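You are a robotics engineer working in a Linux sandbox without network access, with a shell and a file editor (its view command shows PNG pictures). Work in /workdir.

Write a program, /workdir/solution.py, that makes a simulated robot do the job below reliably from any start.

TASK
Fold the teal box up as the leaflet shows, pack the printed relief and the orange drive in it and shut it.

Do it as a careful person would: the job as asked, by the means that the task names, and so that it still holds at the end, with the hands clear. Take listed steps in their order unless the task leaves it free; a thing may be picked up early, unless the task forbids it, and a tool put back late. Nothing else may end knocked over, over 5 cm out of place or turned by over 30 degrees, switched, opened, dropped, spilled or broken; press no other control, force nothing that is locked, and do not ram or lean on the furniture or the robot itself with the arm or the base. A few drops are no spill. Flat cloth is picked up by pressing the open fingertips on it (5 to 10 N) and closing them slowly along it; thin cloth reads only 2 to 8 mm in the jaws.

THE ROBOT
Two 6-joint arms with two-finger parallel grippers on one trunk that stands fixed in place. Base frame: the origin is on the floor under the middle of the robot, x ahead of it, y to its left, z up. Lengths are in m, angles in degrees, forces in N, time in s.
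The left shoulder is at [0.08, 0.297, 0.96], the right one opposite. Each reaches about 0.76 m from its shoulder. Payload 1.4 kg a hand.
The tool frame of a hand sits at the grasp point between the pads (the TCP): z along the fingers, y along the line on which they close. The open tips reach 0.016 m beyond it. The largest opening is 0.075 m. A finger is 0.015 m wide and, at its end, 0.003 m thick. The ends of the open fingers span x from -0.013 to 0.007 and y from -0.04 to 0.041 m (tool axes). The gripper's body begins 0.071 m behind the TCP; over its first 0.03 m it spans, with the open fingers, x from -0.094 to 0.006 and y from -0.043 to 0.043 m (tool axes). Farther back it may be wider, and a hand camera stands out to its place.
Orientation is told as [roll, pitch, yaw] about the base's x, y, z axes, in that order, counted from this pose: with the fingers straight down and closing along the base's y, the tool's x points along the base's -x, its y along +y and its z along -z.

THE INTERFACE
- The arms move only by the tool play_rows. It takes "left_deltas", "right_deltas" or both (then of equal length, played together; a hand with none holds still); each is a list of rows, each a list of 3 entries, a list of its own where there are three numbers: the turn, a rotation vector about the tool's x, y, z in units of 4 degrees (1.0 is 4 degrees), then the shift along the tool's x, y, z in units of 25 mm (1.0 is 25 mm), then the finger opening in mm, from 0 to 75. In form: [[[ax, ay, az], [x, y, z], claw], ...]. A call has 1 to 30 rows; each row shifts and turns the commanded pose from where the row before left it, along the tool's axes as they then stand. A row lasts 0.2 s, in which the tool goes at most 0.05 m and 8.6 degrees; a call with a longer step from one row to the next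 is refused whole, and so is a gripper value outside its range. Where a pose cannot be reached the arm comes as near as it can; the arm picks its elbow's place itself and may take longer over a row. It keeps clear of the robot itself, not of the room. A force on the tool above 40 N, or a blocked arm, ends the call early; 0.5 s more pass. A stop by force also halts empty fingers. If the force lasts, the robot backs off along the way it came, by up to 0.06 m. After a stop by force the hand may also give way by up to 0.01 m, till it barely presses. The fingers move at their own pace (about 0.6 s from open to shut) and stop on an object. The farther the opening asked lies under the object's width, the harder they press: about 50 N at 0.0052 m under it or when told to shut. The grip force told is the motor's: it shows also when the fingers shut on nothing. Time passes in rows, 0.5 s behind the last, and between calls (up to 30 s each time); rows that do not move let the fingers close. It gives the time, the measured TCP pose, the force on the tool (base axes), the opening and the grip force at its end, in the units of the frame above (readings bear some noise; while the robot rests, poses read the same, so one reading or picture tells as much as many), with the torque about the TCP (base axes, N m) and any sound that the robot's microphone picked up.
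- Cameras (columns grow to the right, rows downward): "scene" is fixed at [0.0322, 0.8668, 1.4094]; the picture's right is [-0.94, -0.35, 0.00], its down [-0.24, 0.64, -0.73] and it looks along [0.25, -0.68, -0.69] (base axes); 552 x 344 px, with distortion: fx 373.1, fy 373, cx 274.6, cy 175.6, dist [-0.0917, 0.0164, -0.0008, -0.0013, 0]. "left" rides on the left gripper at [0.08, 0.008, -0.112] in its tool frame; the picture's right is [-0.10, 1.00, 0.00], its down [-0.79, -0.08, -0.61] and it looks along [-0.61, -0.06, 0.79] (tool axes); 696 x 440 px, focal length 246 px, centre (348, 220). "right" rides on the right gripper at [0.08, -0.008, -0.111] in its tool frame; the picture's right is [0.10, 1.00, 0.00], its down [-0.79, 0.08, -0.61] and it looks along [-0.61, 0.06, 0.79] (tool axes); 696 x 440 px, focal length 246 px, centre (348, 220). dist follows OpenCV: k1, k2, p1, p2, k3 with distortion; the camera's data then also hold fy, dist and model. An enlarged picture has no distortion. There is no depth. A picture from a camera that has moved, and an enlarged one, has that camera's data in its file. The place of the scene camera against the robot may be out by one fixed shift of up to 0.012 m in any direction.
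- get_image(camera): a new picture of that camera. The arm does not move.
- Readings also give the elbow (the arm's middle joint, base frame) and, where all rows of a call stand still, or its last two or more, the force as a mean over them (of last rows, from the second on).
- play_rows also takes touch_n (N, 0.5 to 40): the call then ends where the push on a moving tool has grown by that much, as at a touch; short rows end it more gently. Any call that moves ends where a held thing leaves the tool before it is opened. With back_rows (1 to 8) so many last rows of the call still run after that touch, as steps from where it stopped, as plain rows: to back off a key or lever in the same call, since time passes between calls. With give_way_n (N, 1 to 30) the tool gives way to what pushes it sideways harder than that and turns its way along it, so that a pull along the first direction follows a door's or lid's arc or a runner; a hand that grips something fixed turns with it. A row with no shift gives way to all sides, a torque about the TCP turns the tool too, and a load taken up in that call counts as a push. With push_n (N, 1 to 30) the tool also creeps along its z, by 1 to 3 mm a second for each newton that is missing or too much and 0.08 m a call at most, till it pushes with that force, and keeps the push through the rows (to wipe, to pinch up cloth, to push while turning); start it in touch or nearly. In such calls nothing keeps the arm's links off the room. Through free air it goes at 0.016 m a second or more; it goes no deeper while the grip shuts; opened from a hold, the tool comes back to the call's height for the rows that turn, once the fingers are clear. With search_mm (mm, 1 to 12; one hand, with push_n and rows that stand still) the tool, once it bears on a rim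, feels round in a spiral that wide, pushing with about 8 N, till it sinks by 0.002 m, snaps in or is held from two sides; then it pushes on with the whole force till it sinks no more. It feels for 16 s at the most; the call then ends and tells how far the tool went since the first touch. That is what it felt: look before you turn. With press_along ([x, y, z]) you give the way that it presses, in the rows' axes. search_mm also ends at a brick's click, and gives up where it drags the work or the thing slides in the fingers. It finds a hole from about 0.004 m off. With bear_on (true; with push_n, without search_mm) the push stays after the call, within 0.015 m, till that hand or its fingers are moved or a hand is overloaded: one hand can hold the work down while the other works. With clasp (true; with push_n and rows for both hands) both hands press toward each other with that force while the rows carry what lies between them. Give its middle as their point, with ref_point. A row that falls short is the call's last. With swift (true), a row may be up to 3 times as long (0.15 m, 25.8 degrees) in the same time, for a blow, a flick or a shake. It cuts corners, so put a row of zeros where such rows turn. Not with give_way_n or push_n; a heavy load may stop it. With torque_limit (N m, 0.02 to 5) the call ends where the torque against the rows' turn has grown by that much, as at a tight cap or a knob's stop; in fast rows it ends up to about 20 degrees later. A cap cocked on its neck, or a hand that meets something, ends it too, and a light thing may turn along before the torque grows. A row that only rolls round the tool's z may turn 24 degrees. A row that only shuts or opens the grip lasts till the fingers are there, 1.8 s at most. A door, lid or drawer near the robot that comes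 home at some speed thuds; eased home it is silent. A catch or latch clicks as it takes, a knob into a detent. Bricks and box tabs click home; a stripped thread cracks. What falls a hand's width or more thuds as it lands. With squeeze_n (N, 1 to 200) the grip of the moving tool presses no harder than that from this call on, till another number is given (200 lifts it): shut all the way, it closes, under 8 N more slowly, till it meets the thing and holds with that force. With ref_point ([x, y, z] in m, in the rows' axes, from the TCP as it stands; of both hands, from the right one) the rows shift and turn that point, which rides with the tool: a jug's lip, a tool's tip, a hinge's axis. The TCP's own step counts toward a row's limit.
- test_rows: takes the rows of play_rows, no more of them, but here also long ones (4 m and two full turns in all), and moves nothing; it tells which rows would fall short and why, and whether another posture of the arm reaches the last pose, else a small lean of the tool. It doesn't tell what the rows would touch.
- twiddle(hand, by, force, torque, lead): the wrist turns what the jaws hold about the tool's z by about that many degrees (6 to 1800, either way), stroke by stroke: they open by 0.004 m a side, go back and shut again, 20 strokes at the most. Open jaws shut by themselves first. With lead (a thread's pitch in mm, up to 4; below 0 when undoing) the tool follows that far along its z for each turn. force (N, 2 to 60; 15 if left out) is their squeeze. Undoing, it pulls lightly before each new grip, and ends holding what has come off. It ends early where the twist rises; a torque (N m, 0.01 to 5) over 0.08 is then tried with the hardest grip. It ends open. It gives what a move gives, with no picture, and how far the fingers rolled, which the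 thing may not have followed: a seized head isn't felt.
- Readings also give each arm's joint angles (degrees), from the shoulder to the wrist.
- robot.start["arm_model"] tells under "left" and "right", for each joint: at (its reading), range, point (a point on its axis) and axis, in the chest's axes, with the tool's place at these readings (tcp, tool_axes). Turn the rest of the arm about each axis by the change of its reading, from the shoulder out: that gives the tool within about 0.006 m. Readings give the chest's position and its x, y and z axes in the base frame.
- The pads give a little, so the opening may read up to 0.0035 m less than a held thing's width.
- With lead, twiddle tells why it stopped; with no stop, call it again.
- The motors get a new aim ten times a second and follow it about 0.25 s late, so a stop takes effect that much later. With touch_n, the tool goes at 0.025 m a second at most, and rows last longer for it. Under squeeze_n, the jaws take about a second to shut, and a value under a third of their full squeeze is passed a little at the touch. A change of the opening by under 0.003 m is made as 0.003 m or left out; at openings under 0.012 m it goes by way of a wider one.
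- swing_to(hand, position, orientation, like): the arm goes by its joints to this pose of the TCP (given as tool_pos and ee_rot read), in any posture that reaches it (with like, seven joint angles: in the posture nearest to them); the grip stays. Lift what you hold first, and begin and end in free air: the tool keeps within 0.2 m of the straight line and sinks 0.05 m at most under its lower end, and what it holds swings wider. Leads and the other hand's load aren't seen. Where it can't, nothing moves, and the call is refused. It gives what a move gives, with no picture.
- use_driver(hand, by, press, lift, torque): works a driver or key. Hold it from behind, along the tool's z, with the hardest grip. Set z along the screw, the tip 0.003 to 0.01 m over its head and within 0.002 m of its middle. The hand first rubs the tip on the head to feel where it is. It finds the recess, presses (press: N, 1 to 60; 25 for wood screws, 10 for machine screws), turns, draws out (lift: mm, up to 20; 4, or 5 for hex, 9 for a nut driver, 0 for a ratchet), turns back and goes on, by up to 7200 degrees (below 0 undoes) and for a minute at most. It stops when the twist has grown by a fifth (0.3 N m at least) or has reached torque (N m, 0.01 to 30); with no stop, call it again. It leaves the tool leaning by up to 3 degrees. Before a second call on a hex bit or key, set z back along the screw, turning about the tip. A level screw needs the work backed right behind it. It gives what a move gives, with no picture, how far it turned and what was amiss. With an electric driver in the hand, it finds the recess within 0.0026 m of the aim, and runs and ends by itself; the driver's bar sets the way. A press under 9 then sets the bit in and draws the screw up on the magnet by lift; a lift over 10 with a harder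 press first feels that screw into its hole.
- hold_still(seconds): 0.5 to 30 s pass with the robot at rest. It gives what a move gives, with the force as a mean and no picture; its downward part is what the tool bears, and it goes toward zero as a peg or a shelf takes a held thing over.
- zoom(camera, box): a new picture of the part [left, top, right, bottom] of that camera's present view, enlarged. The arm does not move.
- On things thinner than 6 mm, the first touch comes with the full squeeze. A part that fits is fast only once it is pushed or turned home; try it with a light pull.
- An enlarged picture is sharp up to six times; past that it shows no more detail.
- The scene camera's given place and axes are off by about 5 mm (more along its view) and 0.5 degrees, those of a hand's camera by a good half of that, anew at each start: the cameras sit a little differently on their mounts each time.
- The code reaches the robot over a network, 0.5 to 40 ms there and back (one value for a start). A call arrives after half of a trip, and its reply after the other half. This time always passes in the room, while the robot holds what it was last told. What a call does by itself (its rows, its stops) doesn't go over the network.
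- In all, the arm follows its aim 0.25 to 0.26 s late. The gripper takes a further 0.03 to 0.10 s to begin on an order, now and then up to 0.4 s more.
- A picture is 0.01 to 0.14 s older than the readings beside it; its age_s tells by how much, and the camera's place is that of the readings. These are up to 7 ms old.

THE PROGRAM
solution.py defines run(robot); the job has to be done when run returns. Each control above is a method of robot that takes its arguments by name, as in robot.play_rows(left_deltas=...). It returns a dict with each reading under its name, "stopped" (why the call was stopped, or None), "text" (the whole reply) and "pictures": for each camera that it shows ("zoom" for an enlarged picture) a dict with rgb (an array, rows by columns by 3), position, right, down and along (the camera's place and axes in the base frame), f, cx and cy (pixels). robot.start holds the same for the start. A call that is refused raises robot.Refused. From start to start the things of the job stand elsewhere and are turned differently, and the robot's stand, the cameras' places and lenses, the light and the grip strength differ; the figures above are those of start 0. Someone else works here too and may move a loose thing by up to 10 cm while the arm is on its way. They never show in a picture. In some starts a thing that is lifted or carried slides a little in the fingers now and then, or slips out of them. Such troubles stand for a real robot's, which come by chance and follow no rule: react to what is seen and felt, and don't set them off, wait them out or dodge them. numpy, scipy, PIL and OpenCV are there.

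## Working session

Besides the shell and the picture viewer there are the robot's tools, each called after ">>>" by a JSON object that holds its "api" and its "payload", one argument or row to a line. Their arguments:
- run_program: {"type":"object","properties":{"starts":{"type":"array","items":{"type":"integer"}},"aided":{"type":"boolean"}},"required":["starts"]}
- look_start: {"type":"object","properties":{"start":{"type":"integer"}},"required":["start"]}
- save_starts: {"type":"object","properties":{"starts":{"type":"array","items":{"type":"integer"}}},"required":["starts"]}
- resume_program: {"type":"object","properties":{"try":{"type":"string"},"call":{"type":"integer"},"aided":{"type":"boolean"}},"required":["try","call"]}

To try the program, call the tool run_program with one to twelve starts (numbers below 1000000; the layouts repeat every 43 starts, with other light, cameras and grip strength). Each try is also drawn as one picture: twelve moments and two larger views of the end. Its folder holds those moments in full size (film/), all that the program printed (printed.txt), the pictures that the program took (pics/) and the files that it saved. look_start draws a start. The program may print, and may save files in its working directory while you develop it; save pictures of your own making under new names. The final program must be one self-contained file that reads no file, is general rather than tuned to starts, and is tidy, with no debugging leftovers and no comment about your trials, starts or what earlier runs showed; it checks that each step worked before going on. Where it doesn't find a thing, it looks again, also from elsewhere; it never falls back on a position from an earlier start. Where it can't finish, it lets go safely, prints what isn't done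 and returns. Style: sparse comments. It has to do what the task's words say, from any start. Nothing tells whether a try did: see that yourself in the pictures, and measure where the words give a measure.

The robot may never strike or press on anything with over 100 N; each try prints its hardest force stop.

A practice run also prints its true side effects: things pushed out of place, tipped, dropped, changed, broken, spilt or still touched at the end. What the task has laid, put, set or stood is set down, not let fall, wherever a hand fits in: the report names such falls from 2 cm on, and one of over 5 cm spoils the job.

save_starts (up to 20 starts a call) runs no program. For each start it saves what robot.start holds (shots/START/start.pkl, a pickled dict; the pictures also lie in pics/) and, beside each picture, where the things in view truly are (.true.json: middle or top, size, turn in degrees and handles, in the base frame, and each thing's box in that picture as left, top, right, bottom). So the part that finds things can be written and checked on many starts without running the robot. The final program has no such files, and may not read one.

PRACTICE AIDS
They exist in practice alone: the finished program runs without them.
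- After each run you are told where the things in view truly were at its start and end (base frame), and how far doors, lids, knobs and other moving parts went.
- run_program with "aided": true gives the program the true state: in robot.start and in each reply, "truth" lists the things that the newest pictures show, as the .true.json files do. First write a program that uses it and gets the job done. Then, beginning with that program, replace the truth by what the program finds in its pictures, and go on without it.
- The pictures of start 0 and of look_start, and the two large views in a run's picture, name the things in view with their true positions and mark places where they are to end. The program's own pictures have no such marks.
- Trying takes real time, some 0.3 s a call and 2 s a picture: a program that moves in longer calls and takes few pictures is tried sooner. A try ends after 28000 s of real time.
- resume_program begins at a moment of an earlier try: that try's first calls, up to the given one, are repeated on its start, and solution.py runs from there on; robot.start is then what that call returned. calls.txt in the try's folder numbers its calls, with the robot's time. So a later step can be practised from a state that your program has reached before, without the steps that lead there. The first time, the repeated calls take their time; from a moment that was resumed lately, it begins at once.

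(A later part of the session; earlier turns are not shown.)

```bash
cd /workdir; ls st; sed -n 60,278p src/b_vision.py
```

```text
cal13.pkl
drag13.pkl
e_fold_old.py
front66.py
full.py
lid80.py
limit.py
once.py
pin13.pkl
pin13b.pkl
side13.pkl
side13b.pkl
side13c.pkl
src_099
src_104
src_105
src_1500
tuck81.py
twice.py
wing13.pkl
x091.py


def blank():
    """Panels in the box's frame (u to the right, v to the lid): parent, hinge, its way out, outlines."""
    panels = {
        'base': (None, (0, 0), (0, 1), [both([(81.5, -86.6), (81.5, 86.7)])]),
        'front': ('base', (0, -86.6), (0, -1), [both([(82.2, -129.5), (82.2, -86.6)])]),
        'top': ('front', (0, -129.5), (0, -1), [both([(78.4, -136.3), (78.4, -129.5)])]),
        'inner': ('top', (0, -136.3), (0, -1), [both([(75.4, -176.6), (78.2, -136.3)])] + [
            [(s * u, v) for u, v in ((27.5, -176.6), (29, -179.5), (60, -179.5), (61.5, -176.6))] for s in (1, -1)]),
        'back': ('base', (0, 86.7), (0, 1), [both([(81, 86.7), (81, 129.7)])]),
        'lid': ('back', (0, 129.7), (0, 1), [both([(77.1, 129.7), (77.1, 292.5)])]),
        'flap': ('lid', (0, 292.5), (0, 1), [both([(71, 292.5), (60, 324.5)])])}
    for s, k in ((1, '+'), (-1, '-')):
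        for name, parent, (u, v), (du, dv), outline in (
                ('side', 'base', (81.5, 0), (1, 0), [(81.5, -83.2), (123.3, -83.2), (123.3, 83.2), (81.5, 83.2)]),
                ('front ear', 'side' + k, (0, -83.2), (0, -1),
                 [(84, -83.2), (121.6, -83.2), (121.6, -121), (112, -138.4), (84, -138.4)]),
                ('back ear', 'side' + k, (0, 83.2), (0, 1),
                 [(84, 83.2), (121.6, 83.2), (121.6, 113), (112, 132.4), (84, 132.4)]),
                ('wing', 'lid', (77.1, 0), (1, 0),
                 [(77.1, 135), (86, 138), (97, 148), (105, 160), (110.6, 172), (110.6, 270), (77.1, 283)])):
            panels[name + k] = (parent, (s * u, v), (s * du, dv), [[(s * a, b) for a, b in outline]])
    return panels


class Card:
    """The mailer as convex plates on hinges."""
    PANELS = blank()
    NAMES = list(PANELS)

    def __init__(self):
        plates = [(i, np.array(o, float)) for i, p in enumerate(self.PANELS.values()) for o in p[3]]
        self.owner = np.array([i for i, _ in plates])
        self.planes = np.tile([0, 0, 1, -1e3], (len(plates), 9, 1))
        self.cut = np.zeros((len(plates), 9), bool)
        edges = []
        for j, (i, o) in enumerate(plates):
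            self.planes[j, :2] = [0, 0, 1, -3], [0, 0, -1, 0]
            for k, (a, b) in enumerate(zip(o, np.roll(o, -1, 0)), 2):
                t = unit(b - a)
                n = np.array([t[1], -t[0]])
                n *= np.sign(n @ (a - o.mean(0)))
                self.planes[j, k] = [*n, 0, -n @ a]
                beyond = tuple((a + b) / 2 + 0.3 * n)
                self.cut[j, k] = all(cv2.pointPolygonTest(p.astype('f4'), beyond, False) < 0 for _, p in plates)
                edges += [(*(a + t * d), z, *t, 0, i, self.cut[j, k])
                          for d in np.arange(3, norm(b - a) - 2, 4) for z in (0, 3)]
        edges = np.array(edges)
        self.points, self.along = edges[:, :3], edges[:, 3:6]
        self.panel, self.sharp = edges[:, 6].astype(int), edges[:, 7] > 0

    def outlines(self):
        return [np.c_[outline, np.zeros(len(outline))] for panel in self.PANELS.values() for outline in panel[3]]

    def frames(self, angles):
        out = {None: np.eye(4)}
        for name, (parent, at, way, _) in self.PANELS.items():
            R, p = rot((way[1], -way[0], 0), angles.get(name, 0)), np.array([*at, 1.5])
            out[name] = out[parent] @ pose(p - R @ p, R)
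        return np.array([out[name] for name in self.NAMES])

    def branch(self, names):
        """Tells which panels move with these hinges."""
        moved = set(names)
        for name, panel in self.PANELS.items():
            if panel[0] in moved:
                moved.add(name)
        return np.array([name in moved for name in self.NAMES])

    def place(self, F, index):
        G = F[self.panel[index]]
        return np.einsum('nij,nj->ni', G[:, :3, :3], self.points[index]) + G[:, :3, 3]

    def cast(self, F, eye, rays, panels=None):
        """Depth of the first hit along each ray, and whether a teal face shows there."""
        depth, teal = np.full(len(rays), np.inf, 'f4'), np.zeros(len(rays), bool)
        rays = rays.T.astype('f4')
        for planes, cut, i in zip(self.planes, self.cut, self.owner):
            if panels is None or panels[i]:
                planes = planes @ inv(F[i])
                slope = planes[:, :3].astype('f4') @ rays + np.float32(1e-9)
                t = -(planes @ np.r_[eye, 1]).astype('f4')[:, None] / slope
                enter = np.where(slope < 0, t, -1)
                near = enter.max(0)
                hit = (near > 0) & (near < np.where(slope > 0, t, np.inf).min(0)) & (near < depth)
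                depth[hit], teal[hit] = near[hit], ~cut[enter[:, hit].argmax(0)]
        return depth, teal

    def contour(self, pic, T, F):
        """The edge points where teal should end in the picture, and the normals out of the teal."""
        P = self.place(F, slice(None))
        px = pic.project(T, P)
        index = np.where(pic.inside(px) & ((P - T[:3, 3]) @ T[:3, 2] > 30))[0]
        px = px[index]
        along = np.einsum('nij,nj->ni', F[self.panel[index], :3, :3], self.along[index])
        t = pic.project(T, P[index] + along) - px
        n = t[:, ::-1] * [1, -1] / (norm(t, axis=1)[:, None] + 1e-9)
        probes = px + np.array([-2, -0.12, 0.12, 2])[:, None, None] * n
        teal = self.cast(F, T[:3, 3], pic.rays(T, probes).reshape(-1, 3))[1].reshape(4, -1)
        keep = (teal[0] == teal[1]) & (teal[1] != teal[2]) & (teal[2] == teal[3])
        return index[keep], px[keep], (n * np.where(teal[1], 1, -1)[:, None])[keep]

    def slide(self, pic, T, angles, unsure, span):
        """Coarse search for the box's place on the table."""
        F = self.frames(angles)
        index, _, n = self.contour(pic, T, F)
        use = np.where(~self.branch(unsure)[self.panel[index]])[0]
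        use = use[::len(use) // 220 + 1]
        P, n = self.place(F, index[use]), n[use]
        coarse = max(span / 40, 1)
        teal, n = cv2.GaussianBlur(pic.teal, (0, 0), 1.3 * coarse ** 1.5), 2.2 * coarse ** 1.5 * n
        steps = np.arange(-span, span + 0.1, 2.5 * coarse)
        grid = np.stack(np.meshgrid(steps, steps, [0.0]), -1).reshape(-1, 1, 3)
        best = (-np.inf, T)
        for yaw in steps[len(steps) // 2 % 2::2] / 4:
            px = pic.project(T, P @ rot(Z, yaw).T + grid)
            step = sample(teal, px - n) - sample(teal, px + n)
            score = (step * sample(pic.clear, px + n)).sum(1) - 0.02 * (norm(grid[:, 0], axis=1) + 3 * abs(yaw))
            if score.max() > best[0]:
                best = (score.max(), inv(pose(grid[score.argmax(), 0], rot(Z, yaw))) @ T)
        return best[1]

    def scan(self, pic, T, angles, options):
        """The few distinct sets of hinge angles that paint the picture best."""
        moving = self.branch(options[0])
        frames = [self.frames({**angles, **option}) for option in options]
        region = np.zeros(pic.teal.shape, 'u1')
        for F in frames:
            px = pic.project(T, self.place(F, moving[self.panel]))
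            cv2.fillConvexPoly(region, cv2.convexHull(np.clip(px, -2000, 2000).astype('i4')), 1)
        rows, cols = np.nonzero(region * (pic.clear > 0))
        pick = np.random.default_rng(0).permutation(len(rows))[:7000]
        rows, cols = rows[pick], cols[pick]
        rays, seen = pic.rays(T, np.c_[cols, rows]), pic.teal[rows, cols]
        depth, teal = self.cast(frames[0], T[:3, 3], rays, ~moving)
        costs = []
        for F in frames:
            d, t = self.cast(F, T[:3, 3], rays, moving)
            costs.append(np.abs(np.where(d < depth, t, teal) - seen).sum())
        picks = []
        for option in (options[i] for i in np.argsort(costs)):
            if len(picks) < 4 and all(max(abs(option[k] - pick[k]) for k in option) > 10 for pick in picks):
                picks.append(option)
        return picks

    def search(self, pic, T, yaws):
        """The likeliest places of the flat blank in a picture, best first."""
        cell, corner = 5.0, np.array([-100, -600])
        rows, cols = np.mgrid[:300, :230]
        px = pic.project(T, np.dstack([corner[0] + cell * cols, corner[1] + cell * rows, 0 * rows + TABLE]))
        seen = sample((2 * pic.teal - 1) * pic.clear, px).astype('f4')
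        found = []
        for yaw in yaws:
            shape = np.zeros((151, 151), 'u1')
            for outline in self.outlines():
                cv2.fillConvexPoly(shape, np.int32(16 * (outline @ rot(Z, yaw)[:2].T / cell + 75)), 1, shift=4)
            pattern = 2 * shape.astype('f4') - cv2.dilate(shape, np.ones((11, 11), 'u1'))
            _, score, _, at = cv2.minMaxLoc(cv2.filter2D(seen, -1, pattern, borderType=cv2.BORDER_CONSTANT))
            found.append((score / shape.sum(), *(corner + cell * np.array(at)), yaw))
        found.sort(reverse=True)
        rivals = [f for f in found if abs(wrap(f[3] - found[0][3])) > 150]
        return [planar(*f[1:]) for f in found[:1] + rivals[:1] if f[0] > 0.1]

    def edges(self, pic, px, n, reach):
        s = np.arange(-reach - 2, reach + 2.1, 0.5)
        line = px[:, None] + s[:, None] * n[:, None]
        level, teal, clear = sample(pic.level, line), sample(pic.teal, line), sample(pic.clear, line)
        slope = level[:, 2:-4] + level[:, 1:-5] - level[:, 4:-2] - level[:, 5:-1]
        middle, low = slope[:, 1:-1], np.minimum(teal[:, 6:-2], teal[:, 8:])
        peak = (middle >= slope[:, :-2]) & (middle >= slope[:, 2:]) & (middle > 10)
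        peak &= (teal[:, :-8] > 0.7) & (low < 0.45) & (clear[:, 8:] > 0.9) & (clear[:, 4:-4] > 0.9)
        i = np.where(peak, np.abs(s[4:-4]), 99).argmin(1)
        k = np.arange(len(px))
        a, b, c = slope[k, i], slope[k, i + 1], slope[k, i + 2]
        offset = s[4:-4][i] + 0.25 * (a - c) / np.minimum(a - 2 * b + c, -1e-3)
        return px + offset[:, None] * n, peak.any(1), clear[:, len(s) // 2 - 4:len(s) // 2 + 5].min(1) > 0.9

    def refine(self, pic, T, angles, loose, reaches, spread=(20, 20, 3, 1, 1, 5)):
        """Fits the camera's place T in the box's frame and the loose hinges to the teal edges."""
        names, angles = list(loose), dict(angles)
        prior = 1 / np.r_[spread, [loose[k] for k in names]] ** 2
        total = np.zeros(len(prior))
        for reach in reaches:
            F = self.frames(angles)
            index, px, n = self.contour(pic, T, F)
            found, ok, clear = self.edges(pic, px, n, reach)
            index, px, n, found = index[ok], px[ok], n[ok], found[ok]
            P = self.place(F, index)
            moved = [pic.project(shift(0.01 * e) @ T, P) for e in np.eye(6)]
            moved += [pic.project(T, self.place(self.frames({**angles, k: angles.get(k, 0) + 0.01}), index)) for k in names]
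            J = np.array([((m - px) * n).sum(1) / 0.01 for m in moved]).T
            r0, x = ((px - found) * n).sum(1), np.zeros(len(prior))
            for _ in range(4):
                r = r0 + J @ x
                w = np.where(self.sharp[index], 1, 0.2) / (1 + (r / (0.25 * reach)) ** 2)
                H = J.T @ (J * w[:, None])
                x = -np.linalg.solve(H + np.diag(prior), J.T @ (w * r0) + prior * total)
            total += x
            T = shift(x[:6]) @ T
            angles.update({k: angles.get(k, 0) + d for k, d in zip(names, x[6:])})
        good = np.abs(r0 + J @ x) < 1
        sd = np.sqrt(np.diag(inv(H + np.diag(prior))))
        return dict(T=T, angles=angles, count=good.sum(), share=good.sum() / max(clear.sum(), 1), H=H[:6, :6],
                    sd=dict(zip(names, sd[6:])), spread=sd[:6])

    def track(self, pic, T, angles, options=({},), span=15):
        """options: the possible angles of the hinges that may have moved far."""
        for wide in (span, 20) if span > 40 else (span,):
            T = self.slide(pic, T, angles, options[0], wide)
        loose = dict.fromkeys(angles, 2.5)
        if options[0]:
            T = self.refine(pic, T, angles, {**loose, **dict.fromkeys(options[0], 20)}, (4, 3))['T']
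            options = self.scan(pic, T, angles, options)
        fits = [self.refine(pic, T, {**angles, **option}, {**loose, **dict.fromkeys(option, 5)}, (6, 4, 3, 2, 2)) for option in options]
        return fits[np.argmax([fit['share'] - 0.02 * rank for rank, fit in enumerate(fits)])]


CARD = Card()
```

```bash
cd /workdir; cat dev.py; cat hist2.py; cat reach.py
```

```text
import sys,glob,pickle,json,time
sys.path.insert(0,'/workdir/src')
import importlib,os
top=importlib.import_module(sorted(os.path.basename(f)[:-3] for f in glob.glob('/workdir/src/?_*.py'))[-1])
globals().update({k:v for k,v in vars(top).items() if not k.startswith('__')})
np.set_printoptions(linewidth=200,suppress=True,precision=1)
import builtins
_print=builtins.print
def print(*a,**k):
    if '/runs/' in os.getcwd():
        with open('log.txt','a') as f: _print(*a,**k,file=f)
    else: _print(*a,**k)
def both(*a,**k):
    if '/runs/' in os.getcwd(): print(*a,**k)
    _print(*[str(x)[:90] for x in a],**k)
top.print=both
NM={'front wall':'front','wall top':'top','inner wall':'inner','back wall':'back','lid':'lid','lid flap':'flap','left side':'side-','right side':'side+','left front ear':'front ear-','right front ear':'front ear+','left back ear':'back ear-','right back ear':'back ear+','left lid wing':'wing-','right lid wing':'wing+'}
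SH={k:(''.join(w[0] for w in k.rstrip('+-').split())+k[-1] if k[-1] in'+-' else k[:3]) for k in NM.values()}
Base=Job
class Dev(Base):
    n=0
    def __init__(s,robot):
        s.truth={};s.tr={};s.absorb(robot.start);s.mock=type(robot).__name__=='Mock';s.clock=0;super().__init__(robot)
    def absorb(s,r):
        for t in r.get('truth',[]):
            k=t['name'].replace('teal box ','');s.truth[k]=t
            if k in NM: s.tr[NM[k]]=t['now']
    def call(s,name,**k):
        r=super().call(name,**k);s.absorb(r);s.n+=1;s.clock=r.get('clock',s.clock)
        if r.get('stopped') or 'out of reach' in r.get('text',''): print(s.n,'STOP',(r.get('stopped') or r['text'][r['text'].find('out of reach')-11:])[:200])
        if r.get('heard'): print(s.n,'SOUND',r['heard'])
        s.save()
        return r
    def trueB(s): t=s.truth['teal box'];return np.array([t['centre'][0]*1000,t['centre'][1]*1000,t['yaw']])
    def ang(s,*names): return ' '.join('%s=%.0f'%(SH[k],s.tr[k]) for k in (names or s.tr) if k in s.tr and abs(s.tr[k])>.5)
    def look(s,arm,*scans,**k):
        if s.mock: s.n+=1;return s.robot.look(s,arm,scans)
        f=super().look(arm,*scans,**k)
        names=[x for sc in scans for x in([sc[0]] if isinstance(sc,tuple) else sc[0])]
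        names+=[k for k in s.tr if k not in names and abs(s.tr[k]-s.angle(k))>5]
        print(s.n,'look',arm.hand[0],f['count'],'%.2f'%f['share'],flat(s.box),flat(s.box)-s.trueB() if s.truth else '',' '.join('%s=%.0f/%.0f'%(SH[k],s.angle(k),s.tr.get(k,-1)) for k in names))
        s.save()
        return f
    def st(s,c,tag,*names):
        a=c.arm;w=c.where()
        print(s.n,tag,'in',w[0],'out',w[1],'F',a.force,'gap %.1f %.0f'%(a.opening,a.grip),s.ang(*names))
    def note(s,c,tag,*names):
        if isinstance(tag,Thing):
            f=names[0];t=s.truth.get('printed relief' if tag.name=='relief' else 'orange drive')
            d=flat(f[2])-[t['centre'][0]*1000,t['centre'][1]*1000,t['yaw']] if f and t else np.zeros(3);d[2]=wrap(d[2],180)
            print(s.n,'spy',tag.name,f and '%.2f %.2f %s %s'%(f[0],f[1],flat(f[2]),d))
        elif c: s.st(c,tag,*s.changed())
        else: print(s.n,tag,s.ang(*s.changed()))
    def changed(s):
        last=s.__dict__.setdefault('last',{});ch=[k for k in s.tr if abs(s.tr[k]-last.get(k,0))>1.5];last.update({k:s.tr[k] for k in ch});return ch or ['none']
    def save(s):
        keep=s.__dict__.pop("changed",None)
        try: s.save0()
        finally:
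            if keep: s.changed=keep
    def save0(s):
        if not s.mock: pickle.dump({k:(v if k!='views' else []) for k,v in s.__dict__.items() if k not in('robot','ground')},open('state%d.pkl'%s.n,'wb'))
        if not s.mock and getattr(s,'ground',None) and not os.path.exists('ground.pkl'): pickle.dump(s.ground,open('ground.pkl','wb'))
    def sight(s,arm,yaws,pic=None):
        if s.mock and pic is None: return dict(T=inv(s.box)@arm.eye(),H=np.eye(6)*1000,count=200,share=1)
        f=super().sight(arm,yaws,pic);print(s.n,'sight',f and (f['count'],round(f['share'],2)));return f
    def shot(s,w=60,p=None):
        c=s.robot.start['pictures'].get('scene') if not hasattr(s,'cam0') else s.cam0
        pic=Picture(dict(c,rgb=np.zeros((8,8,3),'u1')));x,y=pic.project(pic.T,s.box[:3,3] if p is None else p)
        x=np.clip(x,w,552-w);y=np.clip(y,w*.62,344-w*.62)
        return s.call('zoom',camera='scene',box=[int(x-w),int(y-w*.62),int(x+w),int(y+w*.62)])
def traced(name):
    def f(s,*a,**k):
        print(s.n,'>>',name,*[x.name if isinstance(x,Thing) else x if isinstance(x,str) else flat(x) for x in a if isinstance(x,(Thing,str)) or getattr(x,'shape',0)==(4,4)],'t=%.0f'%s.clock);s.save()
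        r=getattr(Base,name)(s,*a,**k)
        if name=='survey': print('ground',s.ground.edge,s.ground.end,[next((x for x in range(400,900,5) if s.ground.room(np.array([[x,y,TABLE]]))<=0),0) for y in (-100,20,170,360)])
        return r
    setattr(Dev,name,f)
for k in 'survey fold_sides tuck_ears build_front crease_lid pack shut recover drag pull take put raise_flap raise_front roll_over seat steady raise_lid swing_lid tuck'.split(): traced(k)
def rundir(run): return glob.glob('/workdir/runs/%03d_start%d'%run if isinstance(run,tuple) else '/workdir/runs/%03d_*'%run)[0]
def back(robot,run,n):
    s=Dev.__new__(Dev);s.__dict__=pickle.load(open(rundir(run)+'/state%d.pkl'%n,'rb'));s.robot=robot;s.mock=type(robot).__name__=='Mock'
    g=rundir(run)+'/ground.pkl';s.ground=pickle.load(open(g,'rb')) if os.path.exists(g) else None
    s.cam0=pickle.load(open('/workdir/shots/%d/start.pkl'%(int(rundir(run).split('start')[1])%43),'rb'))['pictures']['scene'];s.cam0['rgb']=None
    if s.mock and hasattr(robot,'sync'): robot.sync(s)
    return s
def getpic(f):
    p=json.load(open(f+'.json'));p['rgb']=cv2.imread(f+'.png')[:,:,::-1].copy();return p
def balls(a):
    T=a.goal;g=a.gap/2;B=[]
    for sy in (1,-1):
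        for h,r,xs in ((4,5,(0,)),(14,7,(-1,-11)),(28,8,(-2,-14,-26)),(44,11,(-5,-22,-40)),(62,14,(-8,-32,-56,-78))): B+=[(x,sy*(g+r*.6),-h,r) for x in xs]
    B+=[(x,y,-100,20) for x in (-12,-44,-76) for y in (-30,0,30)]+[(-44,0,z,36) for z in (-135,-170,-205)]+[(80,0,-128,22),(45,0,-140,12),(10,0,-150,12)]
    B=np.array(B,float);F,P,A=a.chain(a.meant)
    arm=[np.r_[P[3],50],np.r_[P[4],45]]+[np.r_[P[3]+(P[2]-P[3])*t,42] for t in (.25,.5,.75,1)]
    return np.vstack([np.c_[apply(T,B[:,:3]),B[:,3]],arm])
def apart(s):
    A,C=balls(s.left),balls(s.right);return (norm(A[:,None,:3]-C[:,:3],axis=2)-A[:,None,3]-C[:,3]).min()
def find(robot,cands):
    if type(robot).__name__=='Mock': return back(robot,*next((c for c in cands if c[0][1]==int(sys.argv[1])),cands[0]))
    p=np.array(robot.start['left_tool_pos'])*1000;q=np.array(robot.start['right_tool_pos'])*1000
    def d(c):
        b=back(robot,*c);return norm(b.left.chain(b.left.q)[0][:3,3]-p)+norm(b.right.chain(b.right.q)[0][:3,3]-q)
    return back(robot,*min(cands,key=d))
from dev import *
run,st,a,b=map(int,sys.argv[1:5])
for n in range(a,b+1):
    try: s=back(None,(run,st),n)
    except FileNotFoundError: continue
    c=Crease(s,s.right,[0,-86.6],[0,-1],-1);w=c.where();t=s.truth['teal box']
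    print(n,'B',s.trueB(),'z%.1f'%(t['centre'][2]*1000),'est',flat(s.box)[:2],'pin',s.left.tip()[:3,3],'LF',s.left.force,'out',w[1],'F',s.right.force[1:],s.ang('front','top','inner','back'))
from dev import *
for f in sorted(glob.glob('runs/10[4-9]_*/log.txt')+glob.glob('runs/11*_*/log.txt')+glob.glob('runs/104_*/printed.txt')):
    L=open(f).read().split('\n');run,st=map(int,re.findall(r'\d+',f)[:2])
    for i,l in enumerate(L):
        m=re.match(r'(\d+) STOP',l)
        t=' '.join(L[i:i+2])
        if m and 'out of reach' in t and 'N (the' not in l:
            try: s=back(None,(run,st),int(m[1]))
            except Exception as e: continue
            a=s.left if 'left hand out' in t else s.right
            T,P,A=a.chain(a.q)
            print(run,st,m[1],a.hand[0],'tcp',T[:3,3].round(),'z',T[:3,2].round(1),'cam',apply(T,[80,0,-112]).round(),'wrist',P[3].round(),P[4].round(),P[5].round(),'q',a.q.round(),re.search(r'\(row[^)]*',t)[0][5:60] if '(row' in t else '')
```

```bash
cd /workdir; for s in 10 4 14 18; do echo "== $s"; awk '/>> raise_flap top/{p=1} />> roll_over/{p=0} p' runs/106_start$s/log.txt | cut -c1-150 | head -32; done
```

```text
== 10
268 >> raise_flap top t=453
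272 look l 211 0.83 [396.2 142.3   2.6] [ 3.2 -0.7 -0.4] top=1/0 inn=1/-0
278 sq in [-15.3   2.7] out [50.4  1.2] F [-0.3 -4.3 22.5] gap 65.7 16 fe-=85
279 roll in [-12.9   3.3] out [34.  22.8] F [-1.8 -5.1 18.1] gap 50.8 0 top=3 s+=82
283 look l 203 0.83 [397.9 142.9   2. ] [ 2.9 -2.1  0. ] top=2/3 inn=2/-1
289 sq in [-16.2   3.2] out [48.3  0.7] F [ 0.3 -3.1 23.2] gap 64.5 15 s+=84
290 roll in [-11.6   4.1] out [39.5 26.1] F [ 0.3 -5.4 13.1] gap 55.6 4 inn=14 top=22
294 look l 199 0.82 [399.2 143.6   1.7] [ 3.2 -1.4 -0.3] top=3/5 inn=3/-0
300 sq in [-17.8   2.6] out [46.   0.4] F [ 0.2 -4.3 23.2] gap 63.8 15 top=6
301 roll in [-10.8   3.2] out [38.5 25.3] F [ 1.4 -4.7 17.5] gap 54.0 4 inn=15 top=25
305 look l 190 0.80 [399.3 146.5   1.6] [ 2.3 -1.5 -0.4] top=3/6 inn=4/1
311 sq in [-14.5   3.9] out [48.8  3.4] F [-2.1  1.8 22.2] gap 63.3 13 inn=3 top=9
312 roll in [-19.6   3.8] out [29.8 28.5] F [-3.1 -1.4 20.1] gap 55.2 2 inn=16 top=33 fe+=92 s+=87
317 look l 226 0.84 [400.7 145.8   1.4] [ 3.7 -2.2 -0.6] top=3/13 inn=13/2
322 sq in [-26.5   2.8] out [40.7  2.1] F [ 0.4  1.  22.4] gap 67.2 6 inn=3 top=13 fe+=88 s+=84
323 roll in [-22.1   3.3] out [25.1 28.8] F [-1.9 -0.8 22.3] gap 53.6 3 inn=17 top=40 fe+=93 s+=88
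328 look l 203 0.82 [400.6 147.    1.1] [ 2.6 -2.   0.1] top=4/17 inn=19/3
333 sq in [-26.7   2.7] out [38.8  1.9] F [ 0.   0.7 22.4] gap 65.5 7 inn=4 top=17 fe+=88 s+=84
334 roll in [-22.    3.7] out [23.7 27.9] F [-2.6 -3.3 22.2] gap 51.7 0 inn=16 top=45 s+=88
339 look l 200 0.82 [400.9 148.5   0.9] [ 1.9 -1.5 -0.1] top=4/21 inn=23/4
345 sq in [-26.    2.7] out [38.5  1.6] F [-0.2  0.6 23.4] gap 64.5 9 inn=5 top=21 s+=84
346 roll in [-22.8   4. ] out [18.1 25.5] F [-1.4 -1.8 22. ] gap 46.2 2 inn=18 top=57 fe+=94 s+=89
351 look l 212 0.84 [402.6 148.5   0.6] [ 2.6 -1.5 -0.4] top=5/29 inn=31/6
357 sq in [-26.   3.] out [28.4  1.4] F [ 0.3  1.5 22.4] gap 54.5 2 inn=9 top=36 fe+=88 s+=84
358 roll in [-28.8   3.7] out [ 5.  20.8] F [-2.2 -0.2 23.3] gap 37.9 0 inn=17 top=77 fe+=95 s+=90
359 over in [-25.9   3.8] out [-11.5  11.2] F [-3.8 -0.4 24.5] gap 16.2 4 inn=10 top=112 fe+=93
364 look l 193 0.78 [404.1 149.4   0.1] [ 2.1 -1.6  0.1] top=63/63 inn=10/6
364 >> raise_front t=590
370 sq in [-17.4   3.5] out [42.9  2.5] F [-2.1  1.8 22.6] gap 60.3 0 inn=8 top=71 fe+=88 s+=84
371 roll in [-25.4   3.7] out [24.6 29. ] F [-1.  -0.1 22.2] gap 56.1 0 top=94 fro=7
376 look l 243 0.81 [406.1 159.8   0.6] [ 2.1 -1.2 -0.4] fro=0/-0 top=60/63
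383 sq in [-22.    4.8] out [39.2  3.1] F [-0.1  1.  23.1] gap 61.2 3 top=76 fro=2
== 4
284 >> raise_flap top t=482
288 look l 198 0.80 [380.9 162.7  -2.8] [-12.1   0.7   0.2] top=1/0 inn=1/0
294 sq in [-16.4   1.9] out [47.2 -0. ] F [ 1.4 -5.8 21.8] gap 63.6 16 fe-=81
295 roll in [-13.3   3.7] out [37.  24.6] F [ 1.4 -5.2 18.1] gap 54.4 6 top=19 inn=14 s+=86
299 look l 187 0.71 [383.5 166.2  -4.3] [-12.5   0.2  -0.3] top=2/4 inn=2/-0
305 sq in [-13.2   3.2] out [50.   1.4] F [-0.4 -4.2 20.3] gap 63.2 14 top=4
306 roll in [-13.5   2.9] out [36.8 24.1] F [-0.5 -6.8 18.7] gap 54.6 6 top=20 inn=14
310 look l 188 0.71 [383.8 166.4  -4.4] [-13.2   0.4  -0.4] top=2/4 inn=2/0
316 sq in [-16.9   2. ] out [46.7  0. ] F [ 0.  -6.  22.6] gap 63.6 15 top=4
317 roll in [-10.   4.] out [34. 23.] F [ 0.9 -6.4 18.2] gap 47.9 6 top=23 inn=16
321 look l 194 0.73 [385.2 173.8  -4.6] [-12.8  -0.2   0.4] top=7/7 inn=3/3
324 sq in [-17.7   3. ] out [47.6  2.2] F [ 0.8 -2.1 22. ] gap 65.3 12 top=8 inn=4
325 roll in [-21.8   2.8] out [30.  29.4] F [ 0.  -2.  21.2] gap 58.2 0 top=34 inn=19
330 look l 186 0.68 [385.3 174.3  -4.5] [-12.7   0.3   0.5] top=2/14 inn=18/5
335 sq in [-25.4   2.9] out [40.3  1.8] F [-0.1 -1.1 21.9] gap 65.7 6 top=14 inn=6
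336 roll in [-23.5   2.9] out [23.4 27. ] F [-0.6 -4.4 20.1] gap 52.7 2 top=40 inn=21 s+=88
341 look l 184 0.68 [385.6 174.3  -4.7] [-13.4   0.3   0.3] top=4/18 inn=21/6
346 sq in [-24.4   2.8] out [38.8  1.4] F [ 0.7 -0.9 21.7] gap 63.2 5 top=18 inn=7
347 roll in [-22.4   3.1] out [20.4 25.1] F [-1.3 -3.7 19.3] gap 48.1 0 top=44 inn=20 s+=90
352 look l 185 0.70 [386.9 176.4  -5.1] [-13.1   0.4  -0.1] top=4/21 inn=24/7
355 sq in [-21.2   3. ] out [36.8  2. ] F [-1.4  0.9 22. ] gap 58.0 10 top=21 inn=9 s+=86
356 roll in [-25.2   3. ] out [15.4 23.2] F [-2.1 -2.4 21.8] gap 45.4 0 top=50 inn=20 s+=89
361 look l 178 0.65 [387.4 177.2  -5.3] [-12.6   0.2  -0.3] top=4/25 inn=29/8
364 sq in [-25.1   3.2] out [34.1  1.8] F [-0.2 -1.  21.2] gap 59.2 3 top=27 inn=9 s+=86
365 roll in [-29.4   2.6] out [ 8.9 21.7] F [ 0.2 -1.5 22.8] gap 42.8 0 top=67 inn=20
366 over in [-28.9   3. ] out [-11.2  11.7] F [-0.2 -1.7 22.2] gap 19.7 2 top=101 inn=16
371 look l 200 0.65 [388.4 177.5  -5.4] [-11.6   0.5  -0.4] top=7/59 inn=62/9
377 overfold in [-31.1   4.5] out [-10.8  15.2] F [-0.3 -1.3 17. ] gap 22.9 3 top=112
382 look l 165 0.65 [388.2 176.9  -5.4] [-12.8   0.9  -0.4] top=8/64 inn=66/9
382 >> raise_front t=631
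389 sq in [-8.1  4.6] out [52.2  4.7] F [ 1.5 -0.7 22.8] gap 60.3 0 top=65 inn=10
390 roll in [-21.1   3.1] out [29.2 27.9] F [ 2.  -0.9 22.2] gap 56.1 0 fro=5 top=87 inn=12
== 14
222 >> raise_flap top t=386
226 look l 204 0.82 [378.3 137.3   1.2] [19.3 -9.7 -0.8] top=1/0 inn=1/-0
232 sq in [-15.2   3.4] out [48.   1.3] F [ 0.4 -3.1 22.7] gap 63.2 16 fe-=86
233 roll in [-10.4   4.9] out [34.7 24.2] F [-4.  -4.4 18.2] gap 49.1 0 s+=87
237 look l 209 0.85 [378.8 134.3   0.9] [ 18.8 -11.7  -1.1] top=0/1 inn=1/-1
243 sq in [-14.2   2.5] out [45.9  0.3] F [-0.6 -3.4 22.5] gap 60.1 15 s+=85
244 roll in [-8.6  5.6] out [37.8 26.1] F [ 1.  -6.2 17.8] gap 50.7 7 top=19 inn=14 fe+=79
248 look l 198 0.82 [380.3 134.3   0.6] [ 18.3 -11.7  -1.4] top=1/4 inn=1/-1
254 sq in [-16.4   3. ] out [43.3  0.8] F [ 0.2 -2.7 23.3] gap 59.7 11 top=4 inn=-1 fe+=81
255 roll in [-9.   4.7] out [37.9 25.9] F [-1.2 -6.6 17.2] gap 51.5 5 top=21 inn=14 fe+=83
259 look l 193 0.79 [381.4 136.    0.2] [ 18.4 -11.   -0.8] top=1/4 inn=2/-1
265 sq in [-12.2   3.2] out [46.3  1.1] F [-0.6 -2.3 22.8] gap 58.5 9 top=4 inn=-1 fe+=81
266 roll in [-6.9  6. ] out [37.7 26.6] F [-2.3 -4.8 19.3] gap 49.1 6 top=26 inn=14
270 look l 207 0.83 [383.2 135.7  -0.3] [ 18.2 -11.3  -1.3] top=3/7 inn=3/-1
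275 sq in [-14.4   5.8] out [48.8  5.7] F [ 0.6  0.9 23.1] gap 63.2 14 top=8
276 roll in [-19.7   2.6] out [30.  27.9] F [-3.1 -0.9 19.6] gap 55.8 0 s+=89 fe+=83
281 look l 197 0.82 [384.2 136.3  -0.3] [ 19.2 -11.7  -1.3] top=6/9 inn=2/-0
286 sq in [-14.4   5.5] out [48.8  5.1] F [-2.3  2.3 21.3] gap 63.2 13 s+=85 fe+=81
287 roll in [-20.2   3. ] out [29.8 28.5] F [-2.7 -0.2 21.4] gap 56.2 0 s+=89 fe+=84
292 look l 190 0.82 [384.4 136.5  -0.3] [ 18.4 -11.5  -1.3] top=6/9 inn=3/-0
297 sq in [-15.9   5.7] out [48.5  5.3] F [ 0.2  1.2 21.4] gap 64.4 13 s+=85 fe+=81
298 roll in [-19.6   2.6] out [31.1 28.3] F [-2.6 -1.7 18.5] gap 56.9 0 s+=89 fe+=84
303 look l 205 0.84 [384.8 136.7  -0.4] [ 18.8 -11.3  -1.4] top=3/9 inn=5/-0
308 sq in [-15.9   5.7] out [48.8  5.2] F [-1.3  0.9 22.1] gap 64.7 11 s+=85 fe+=81
309 roll in [-21.5   2.8] out [29.5 28.8] F [-2.4 -1.1 21.3] gap 57.3 2 top=33 inn=13
314 look l 196 0.83 [384.8 137.3  -0.3] [ 18.8 -10.7  -1.3] top=4/13 inn=8/-1
319 sq in [-13.8   5.4] out [49.4  5.4] F [-0.1  1.4 22.1] gap 63.2 11 top=13 inn=-1
320 roll in [-22.   3.] out [28.9 28.5] F [-3.4 -0.8 21.3] gap 56.9 0 top=31 s+=89 inn=10 fe+=84
325 look l 228 0.85 [385.4 136.9  -0.4] [ 18.4 -11.1  -1.4] top=4/13 inn=10/-0
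330 sq in [-13.9   5.8] out [47.7  5.9] F [-0.2  1.7 21.4] gap 61.6 9 top=14 s+=85 fe+=81
331 roll in [-20.6   2.3] out [28.3 27.4] F [-4.5 -1.1 20.2] gap 55.0 0 top=32 s+=89 inn=10 fe+=83
336 look l 235 0.86 [386.  137.9  -0.4] [ 19.  -11.1  -1.4] top=3/14 inn=12/-0
== 18
261 >> raise_flap top t=422
265 look l 199 0.76 [372.5 140.    0.2] [-12.5   4.    0.2] top=0/0 inn=1/-0
271 sq in [-16.7   2.3] out [49.3  0.5] F [ 0.4 -6.9 21.6] gap 66.0 16 fe-=85
272 roll in [-13.5   3.9] out [33.5 23.8] F [ 1.6 -5.  16.3] gap 51.0 0 top=3
276 look l 201 0.78 [374.  142.8  -0.7] [-13.    2.8   0.3] top=2/3 inn=2/-0
281 sq in [-15.4   1.7] out [49.4 -0.4] F [ 0.8 -5.3 21.8] gap 64.9 15 s+=87
282 roll in [-13.9   5. ] out [37.4 27. ] F [-0.2 -5.3 15.9] gap 55.8 3 top=23 inn=14
286 look l 191 0.76 [374.1 147.6  -0.7] [-12.9   2.6   0.3] top=2/6 inn=4/0
292 sq in [-16.9   3.1] out [48.4  1.4] F [-0.4 -5.8 20.6] gap 65.3 16 top=6
293 roll in [-14.2   3.7] out [36.1 25.3] F [ 0.7 -5.4 17.4] gap 54.7 5 top=25 inn=15
297 look l 193 0.74 [374.  151.6  -0.6] [-13.    2.6   0.4] top=3/7 inn=3/1
301 sq in [-20.2   2.9] out [48.5  1.9] F [ 0.  -1.1 20.1] gap 68.7 14 top=7 inn=1
302 roll in [-21.8   3.1] out [33.4 30.2] F [-1.6 -3.3 19.9] gap 61.5 0 s+=90 top=34 fe+=88 inn=16
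307 look l 234 0.77 [374.4 152.1  -0.7] [-13.6   3.1   0.3] top=2/13 inn=15/3
312 sq in [-23.1   2.6] out [40.5  1.9] F [ 0.3 -1.1 20.7] gap 63.6 14 s+=88 top=13 fe+=86 inn=4
313 roll in [-25.1   2.4] out [20.3 26.3] F [ 1.1 -2.6 19.4] gap 51.3 4 top=38 inn=16
318 look l 199 0.76 [375.8 156.4  -1.3] [-13.2   2.4   0.7] top=2/17 inn=18/3
322 sq in [-24.8   2.5] out [38.8  1.6] F [-0.3 -1.2 19.1] gap 63.6 11 top=17 inn=5
323 roll in [-24.3   3.3] out [19.9 26.7] F [-0.6 -3.9 18.6] gap 50.0 4 top=44 inn=17
328 look l 202 0.77 [376.6 160.5  -1.5] [-13.4   2.5   0.5] top=3/20 inn=21/4
333 sq in [-23.6   2.5] out [36.9  1.6] F [ 0.6 -1.2 21.1] gap 60.5 10 top=20 inn=6
334 roll in [-25.2   2.7] out [17.  25.3] F [ 1.1 -3.6 20.5] gap 47.9 2 top=50 inn=17
339 look l 197 0.75 [377.2 162.9  -1.6] [-13.8   2.9   0.4] top=3/24 inn=25/5
342 sq in [-27.6   2.6] out [36.7  1. ] F [ 0.5 -2.1 22.3] gap 64.3 8 top=24 inn=5
343 roll in [-27.2   3.6] out [14.5 24.9] F [ 0.2 -1.2 21.1] gap 46.9 0 top=64 inn=18
348 look l 197 0.75 [378.5 163.9  -2.1] [-13.5   2.9   0.9] top=5/33 inn=33/6
353 sq in [-25.2   3. ] out [26.5  1.4] F [ 0.7 -0.4 22.1] gap 51.7 2 top=40 inn=10
354 roll in [-29.8   3.2] out [ 2.5 19. ] F [-1.  -3.  23.3] gap 36.0 0 top=80 fe+=88 inn=17
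355 over in [-27.2   3.8] out [-12.3  11.4] F [-1.9 -3.2 23.8] gap 16.7 4 s+=90 top=115 fe+=86 inn=11
360 look l 181 0.67 [380.  164.9  -2.8] [-13.    3.9   0.2] top=8/64 inn=65/7
360 >> raise_front t=569
366 sq in [-13.4   3.5] out [46.4  2.6] F [-0.1 -0.5 22.1] gap 59.8 0 s+=88 top=71 inn=9
```

```bash
cd /workdir; for s in 10 4 14 8; do echo "== $s"; awk '/>> raise_front/{p=1} />> roll_over/{p=0} p' runs/106_start$s/log.txt | cut -c1-130 | head -22; done
```

```text
== 10
364 >> raise_front t=590
370 sq in [-17.4   3.5] out [42.9  2.5] F [-2.1  1.8 22.6] gap 60.3 0 inn=8 top=71 fe+=88 s+=84
371 roll in [-25.4   3.7] out [24.6 29. ] F [-1.  -0.1 22.2] gap 56.1 0 top=94 fro=7
376 look l 243 0.81 [406.1 159.8   0.6] [ 2.1 -1.2 -0.4] fro=0/-0 top=60/63
383 sq in [-22.    4.8] out [39.2  3.1] F [-0.1  1.  23.1] gap 61.2 3 top=76 fro=2
384 roll in [-24.3   3.7] out [26.2 29.6] F [-0.7 -0.7 21.3] gap 56.8 0 top=98 fro=8
389 look l 249 0.84 [407.5 169.5   0.8] [ 2.5 -0.5 -0.2] fro=0/1 top=62/63 inn=12/7
395 sq in [-20.7   4.3] out [39.3  2.7] F [-0.2  0.5 22.5] gap 60.1 3 top=77 fro=1
396 roll in [-24.7   3.8] out [24.9 28.9] F [-0.1 -0.5 22.2] gap 55.6 0 inn=10 top=98 fro=8
401 look l 250 0.84 [409.1 178.4   1. ] [ 3.1 -1.6 -0. ] fro=0/-0 top=64/63
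408 sq in [-18.8   3.9] out [41.3  2.9] F [-0.8  1.3 22. ] gap 60.1 1 inn=8 top=73 fro=1
409 roll in [-24.7   3.6] out [25.1 29. ] F [-0.4 -0.7 21.7] gap 55.9 0 top=96 fro=7
414 look l 255 0.86 [411.3 187.    1.4] [ 2.3 -2.   0.4] fro=0/-0 top=65/63
421 sq in [-18.6   3.5] out [42.9  2.5] F [-0.8  0.2 21.4] gap 61.5 1 top=71 fro=1
422 roll in [-25.    3.5] out [26.3 29.2] F [ 0.  -0.7 21.2] gap 57.4 0 top=93 fro=7
427 look l 247 0.83 [414.5 197.3   2.1] [ 2.5 -0.7  0.1] fro=0/-0 top=61/63
433 sq in [-17.4   4.7] out [43.1  3.6] F [-0.6 -0.6 23. ] gap 60.5 1 top=72
434 roll in [-24.4   3.3] out [25.7 28.6] F [ 0.8 -0.1 22.4] gap 56.1 0 top=94 fro=6
439 look l 253 0.84 [416.4 206.6   2.7] [ 2.4 -1.4 -0.3] fro=0/-0 top=62/63
445 sq in [-18.4   3.9] out [41.9  3.1] F [-0.7  0.  21.5] gap 60.3 1 top=73 fro=1
446 roll in [-24.6   4.1] out [25.6 29.2] F [ 0.4  0.4 22.3] gap 56.1 0 top=95 fro=7
451 look l 252 0.83 [418.5 215.5   3.2] [ 2.5 -1.5  0.2] fro=0/-0 top=65/63
== 4
382 >> raise_front t=631
389 sq in [-8.1  4.6] out [52.2  4.7] F [ 1.5 -0.7 22.8] gap 60.3 0 top=65 inn=10
390 roll in [-21.1   3.1] out [29.2 27.9] F [ 2.  -0.9 22.2] gap 56.1 0 fro=5 top=87 inn=12
395 look l 237 0.75 [391.3 181.3  -4.5] [-11.7   0.3   0.5] fro=3/0 top=9/64 inn=66/9
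402 sq in [-12.    5.3] out [47.8  4.8] F [ 0.4 -1.  21.3] gap 59.8 1 fro=1 top=71
403 roll in [-21.2   3.2] out [30.4 29.2] F [ 0.1 -1.1 19.9] gap 57.8 0 fro=6 top=91
408 look l 246 0.80 [392.7 184.3  -3.8] [-12.3   1.3   0.2] fro=3/-0 top=10/64 inn=66/9
414 sq in [-16.8   4.8] out [45.3  3.4] F [ 1.5 -0.2 21.2] gap 62.2 9 top=86 inn=9
415 roll in [-20.5   3.2] out [30.8 29.1] F [ 0.4 -1.4 19.1] gap 57.5 0 fro=38 top=79
420 look l 220 0.74 [392.5 186.   -3.8] [-12.5   1.    0.2] fro=13/15 top=18/64 inn=65/9
427 sq in [-16.    4.1] out [44.9  3.1] F [-0.9  0.3 20.1] gap 60.9 8 fro=15 top=72
428 roll in [-21.8   3.6] out [28.1 29.1] F [ 1.7 -0.1 21.3] gap 56.1 0 s-=85 fro=48 top=71
433 look l 210 0.67 [392.2 185.8  -3.9] [-12.8   0.8   0.1] fro=37/23 top=34/65 inn=67/9
439 sq in [-27.1   3.4] out [42.4  2.6] F [ 1.4 -2.3 20.3] gap 69.5 3 fro=23 top=65
440 roll in [-24.6   2.9] out [25.3 22.6] F [ 1.  -3.5 19.7] gap 53.6 1 fe-=84 fro=60 s+=84 fe+=84
445 look l 195 0.80 [392.6 186.   -3.8] [-12.4   1.    0.2] fro=40/33 top=43/65 inn=68/9
449 sq in [-27.5   3.1] out [34.4  2.2] F [ 0.2  0.2 21.4] gap 61.9 4 fe-=81 fro=42 fe+=82
450 roll in [-32.3   3.2] out [ 5.2 22.4] F [ 0.5 -0.9 21.3] gap 42.2 7 s-=82 fe-=116 fro=93 top=60 s+=82 fe+=116
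455 look l 197 0.85 [392.5 186.2  -3.8] [-12.5   2.2   0.2] fro=55/53 top=51/60 inn=68/9
463 look r 67 0.71 [394.9 189.4  -4.5] [-10.1   5.4  -0.5] top=51/60 inn=68/9
== 14
423 >> raise_front t=687
430 sq in [-12.6   6.3] out [47.5  7.2] F [-1.1  2.  24.3] gap 60.1 0 top=78 inn=2 fe+=81
431 roll in [-24.7   3. ] out [24.7 29. ] F [-0.4  0.2 21.8] gap 55.8 0 fro=4 top=100
436 look l 245 0.84 [394.1 147.2   0.6] [ 18.1 -10.8  -1.4] fro=0/0 top=71/74 inn=10/1
442 sq in [-19.3   6.6] out [43.1  5.7] F [-0.8  0.6 25. ] gap 62.4 9 top=89
443 roll in [-25.4   2.8] out [25.5 29.1] F [-0.3  1.3 22.7] gap 57.3 0 fro=40 top=84
448 look l 232 0.82 [396.  150.8   1. ] [ 18.  -10.2  -1. ] fro=13/18 top=76/75 inn=8/1
455 sq in [-23.9   6.2] out [42.4  4.8] F [-1.6  1.6 24.3] gap 66.3 8 fro=19 top=76
456 roll in [-25.6   3.2] out [25.5 30. ] F [-0.8  0.7 23.9] gap 57.7 0 fro=59 s+=83 fe+=83
461 look l 334 0.83 [396. 151.   1.] [ 18. -10.  -1.] fro=33/30 top=66/75 inn=7/1
467 sq in [-28.6   6.9] out [35.   6.1] F [-2.1  2.  23.8] gap 63.6 5 fro=40 fe+=81
468 roll in [-32.5   2.8] out [15.8 20.8] F [-1.4 -0.5 21.5] gap 51.5 0 fe-=90 fro=79 top=71 s+=81 fe+=89
473 look l 336 0.88 [396.9 150.4   0.9] [ 18.9 -10.6  -1.1] fro=39/42 top=55/71
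480 sq in [-30.4   6.7] out [30.8  5.3] F [-1.5  1.7 24.3] gap 61.2 2 fe-=86 fro=49 fe+=81
481 roll in [-34.6   3. ] out [11.2 19.8] F [-1.4  1.9 25.1] gap 48.8 0 fe-=98 fro=86 top=65 fe+=98
486 look l 314 0.84 [396.4 149.8   1.1] [ 18.4 -10.2  -0.9] fro=46/49 top=50/65
492 look r 156 0.80 [395.3 151.7   1.1] [18.3 -2.3 -0.9] top=51/65
== 8
442 >> raise_front t=695
449 sq in [-23.8   3.7] out [46.3  2.3] F [ 0.2 -2.  22.3] gap 70.1 4 fe+=79 top=87 inn=7 fe-=84
450 roll in [-24.5   3.7] out [30.6 32.3] F [ 0.  -1.1 22.4] gap 62.1 0 s+=84 fe+=81 fro=46
455 look l 267 0.66 [375.9 155.3  -2.9] [-7.1 -1.7  0.1] fro=29/22 top=68/76
461 sq in [-28.4   2.5] out [41.4  1.2] F [ 0.4 -1.2 22.1] gap 69.8 4 fe+=79 fro=23 top=76
462 roll in [-28.5   3.6] out [25. 24.] F [-1.6 -2.  21.6] gap 57.3 3 s+=82 fe+=84 fro=64
467 look l 296 0.80 [376.  155.1  -3. ] [-7.  -1.9  0. ] fro=29/32 top=61/76
474 sq in [-26.4   2.9] out [37.3  1.6] F [-0.8  0.2 20.7] gap 63.7 9 fe+=79 fro=33
475 roll in [-30.2   3.7] out [20.4 21.9] F [ 1.5 -0.8 21.9] gap 53.8 0 fe+=85 fro=70 fe-=86
480 look l 251 0.74 [376.  155.1  -2.9] [-7.  -0.9  0.1] fro=40/38 top=72/76
484 sq in [-31.3   3.9] out [29.5  2.9] F [ 0.7  1.4 20.9] gap 60.8 3 fe+=80 fro=49
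485 roll in [-35.5   3.5] out [ 9.  19.7] F [ 0.3 -1.4 21.5] gap 47.4 0 fe+=102 fro=87 top=68 fe-=95
490 look l 235 0.80 [375.9 154.7  -3.2] [-7.1 -1.3 -0.2] fro=50/49 top=65/68
496 look r 141 0.59 [377.9 156.3  -2.8] [-5.1  2.3  0.2] 
```

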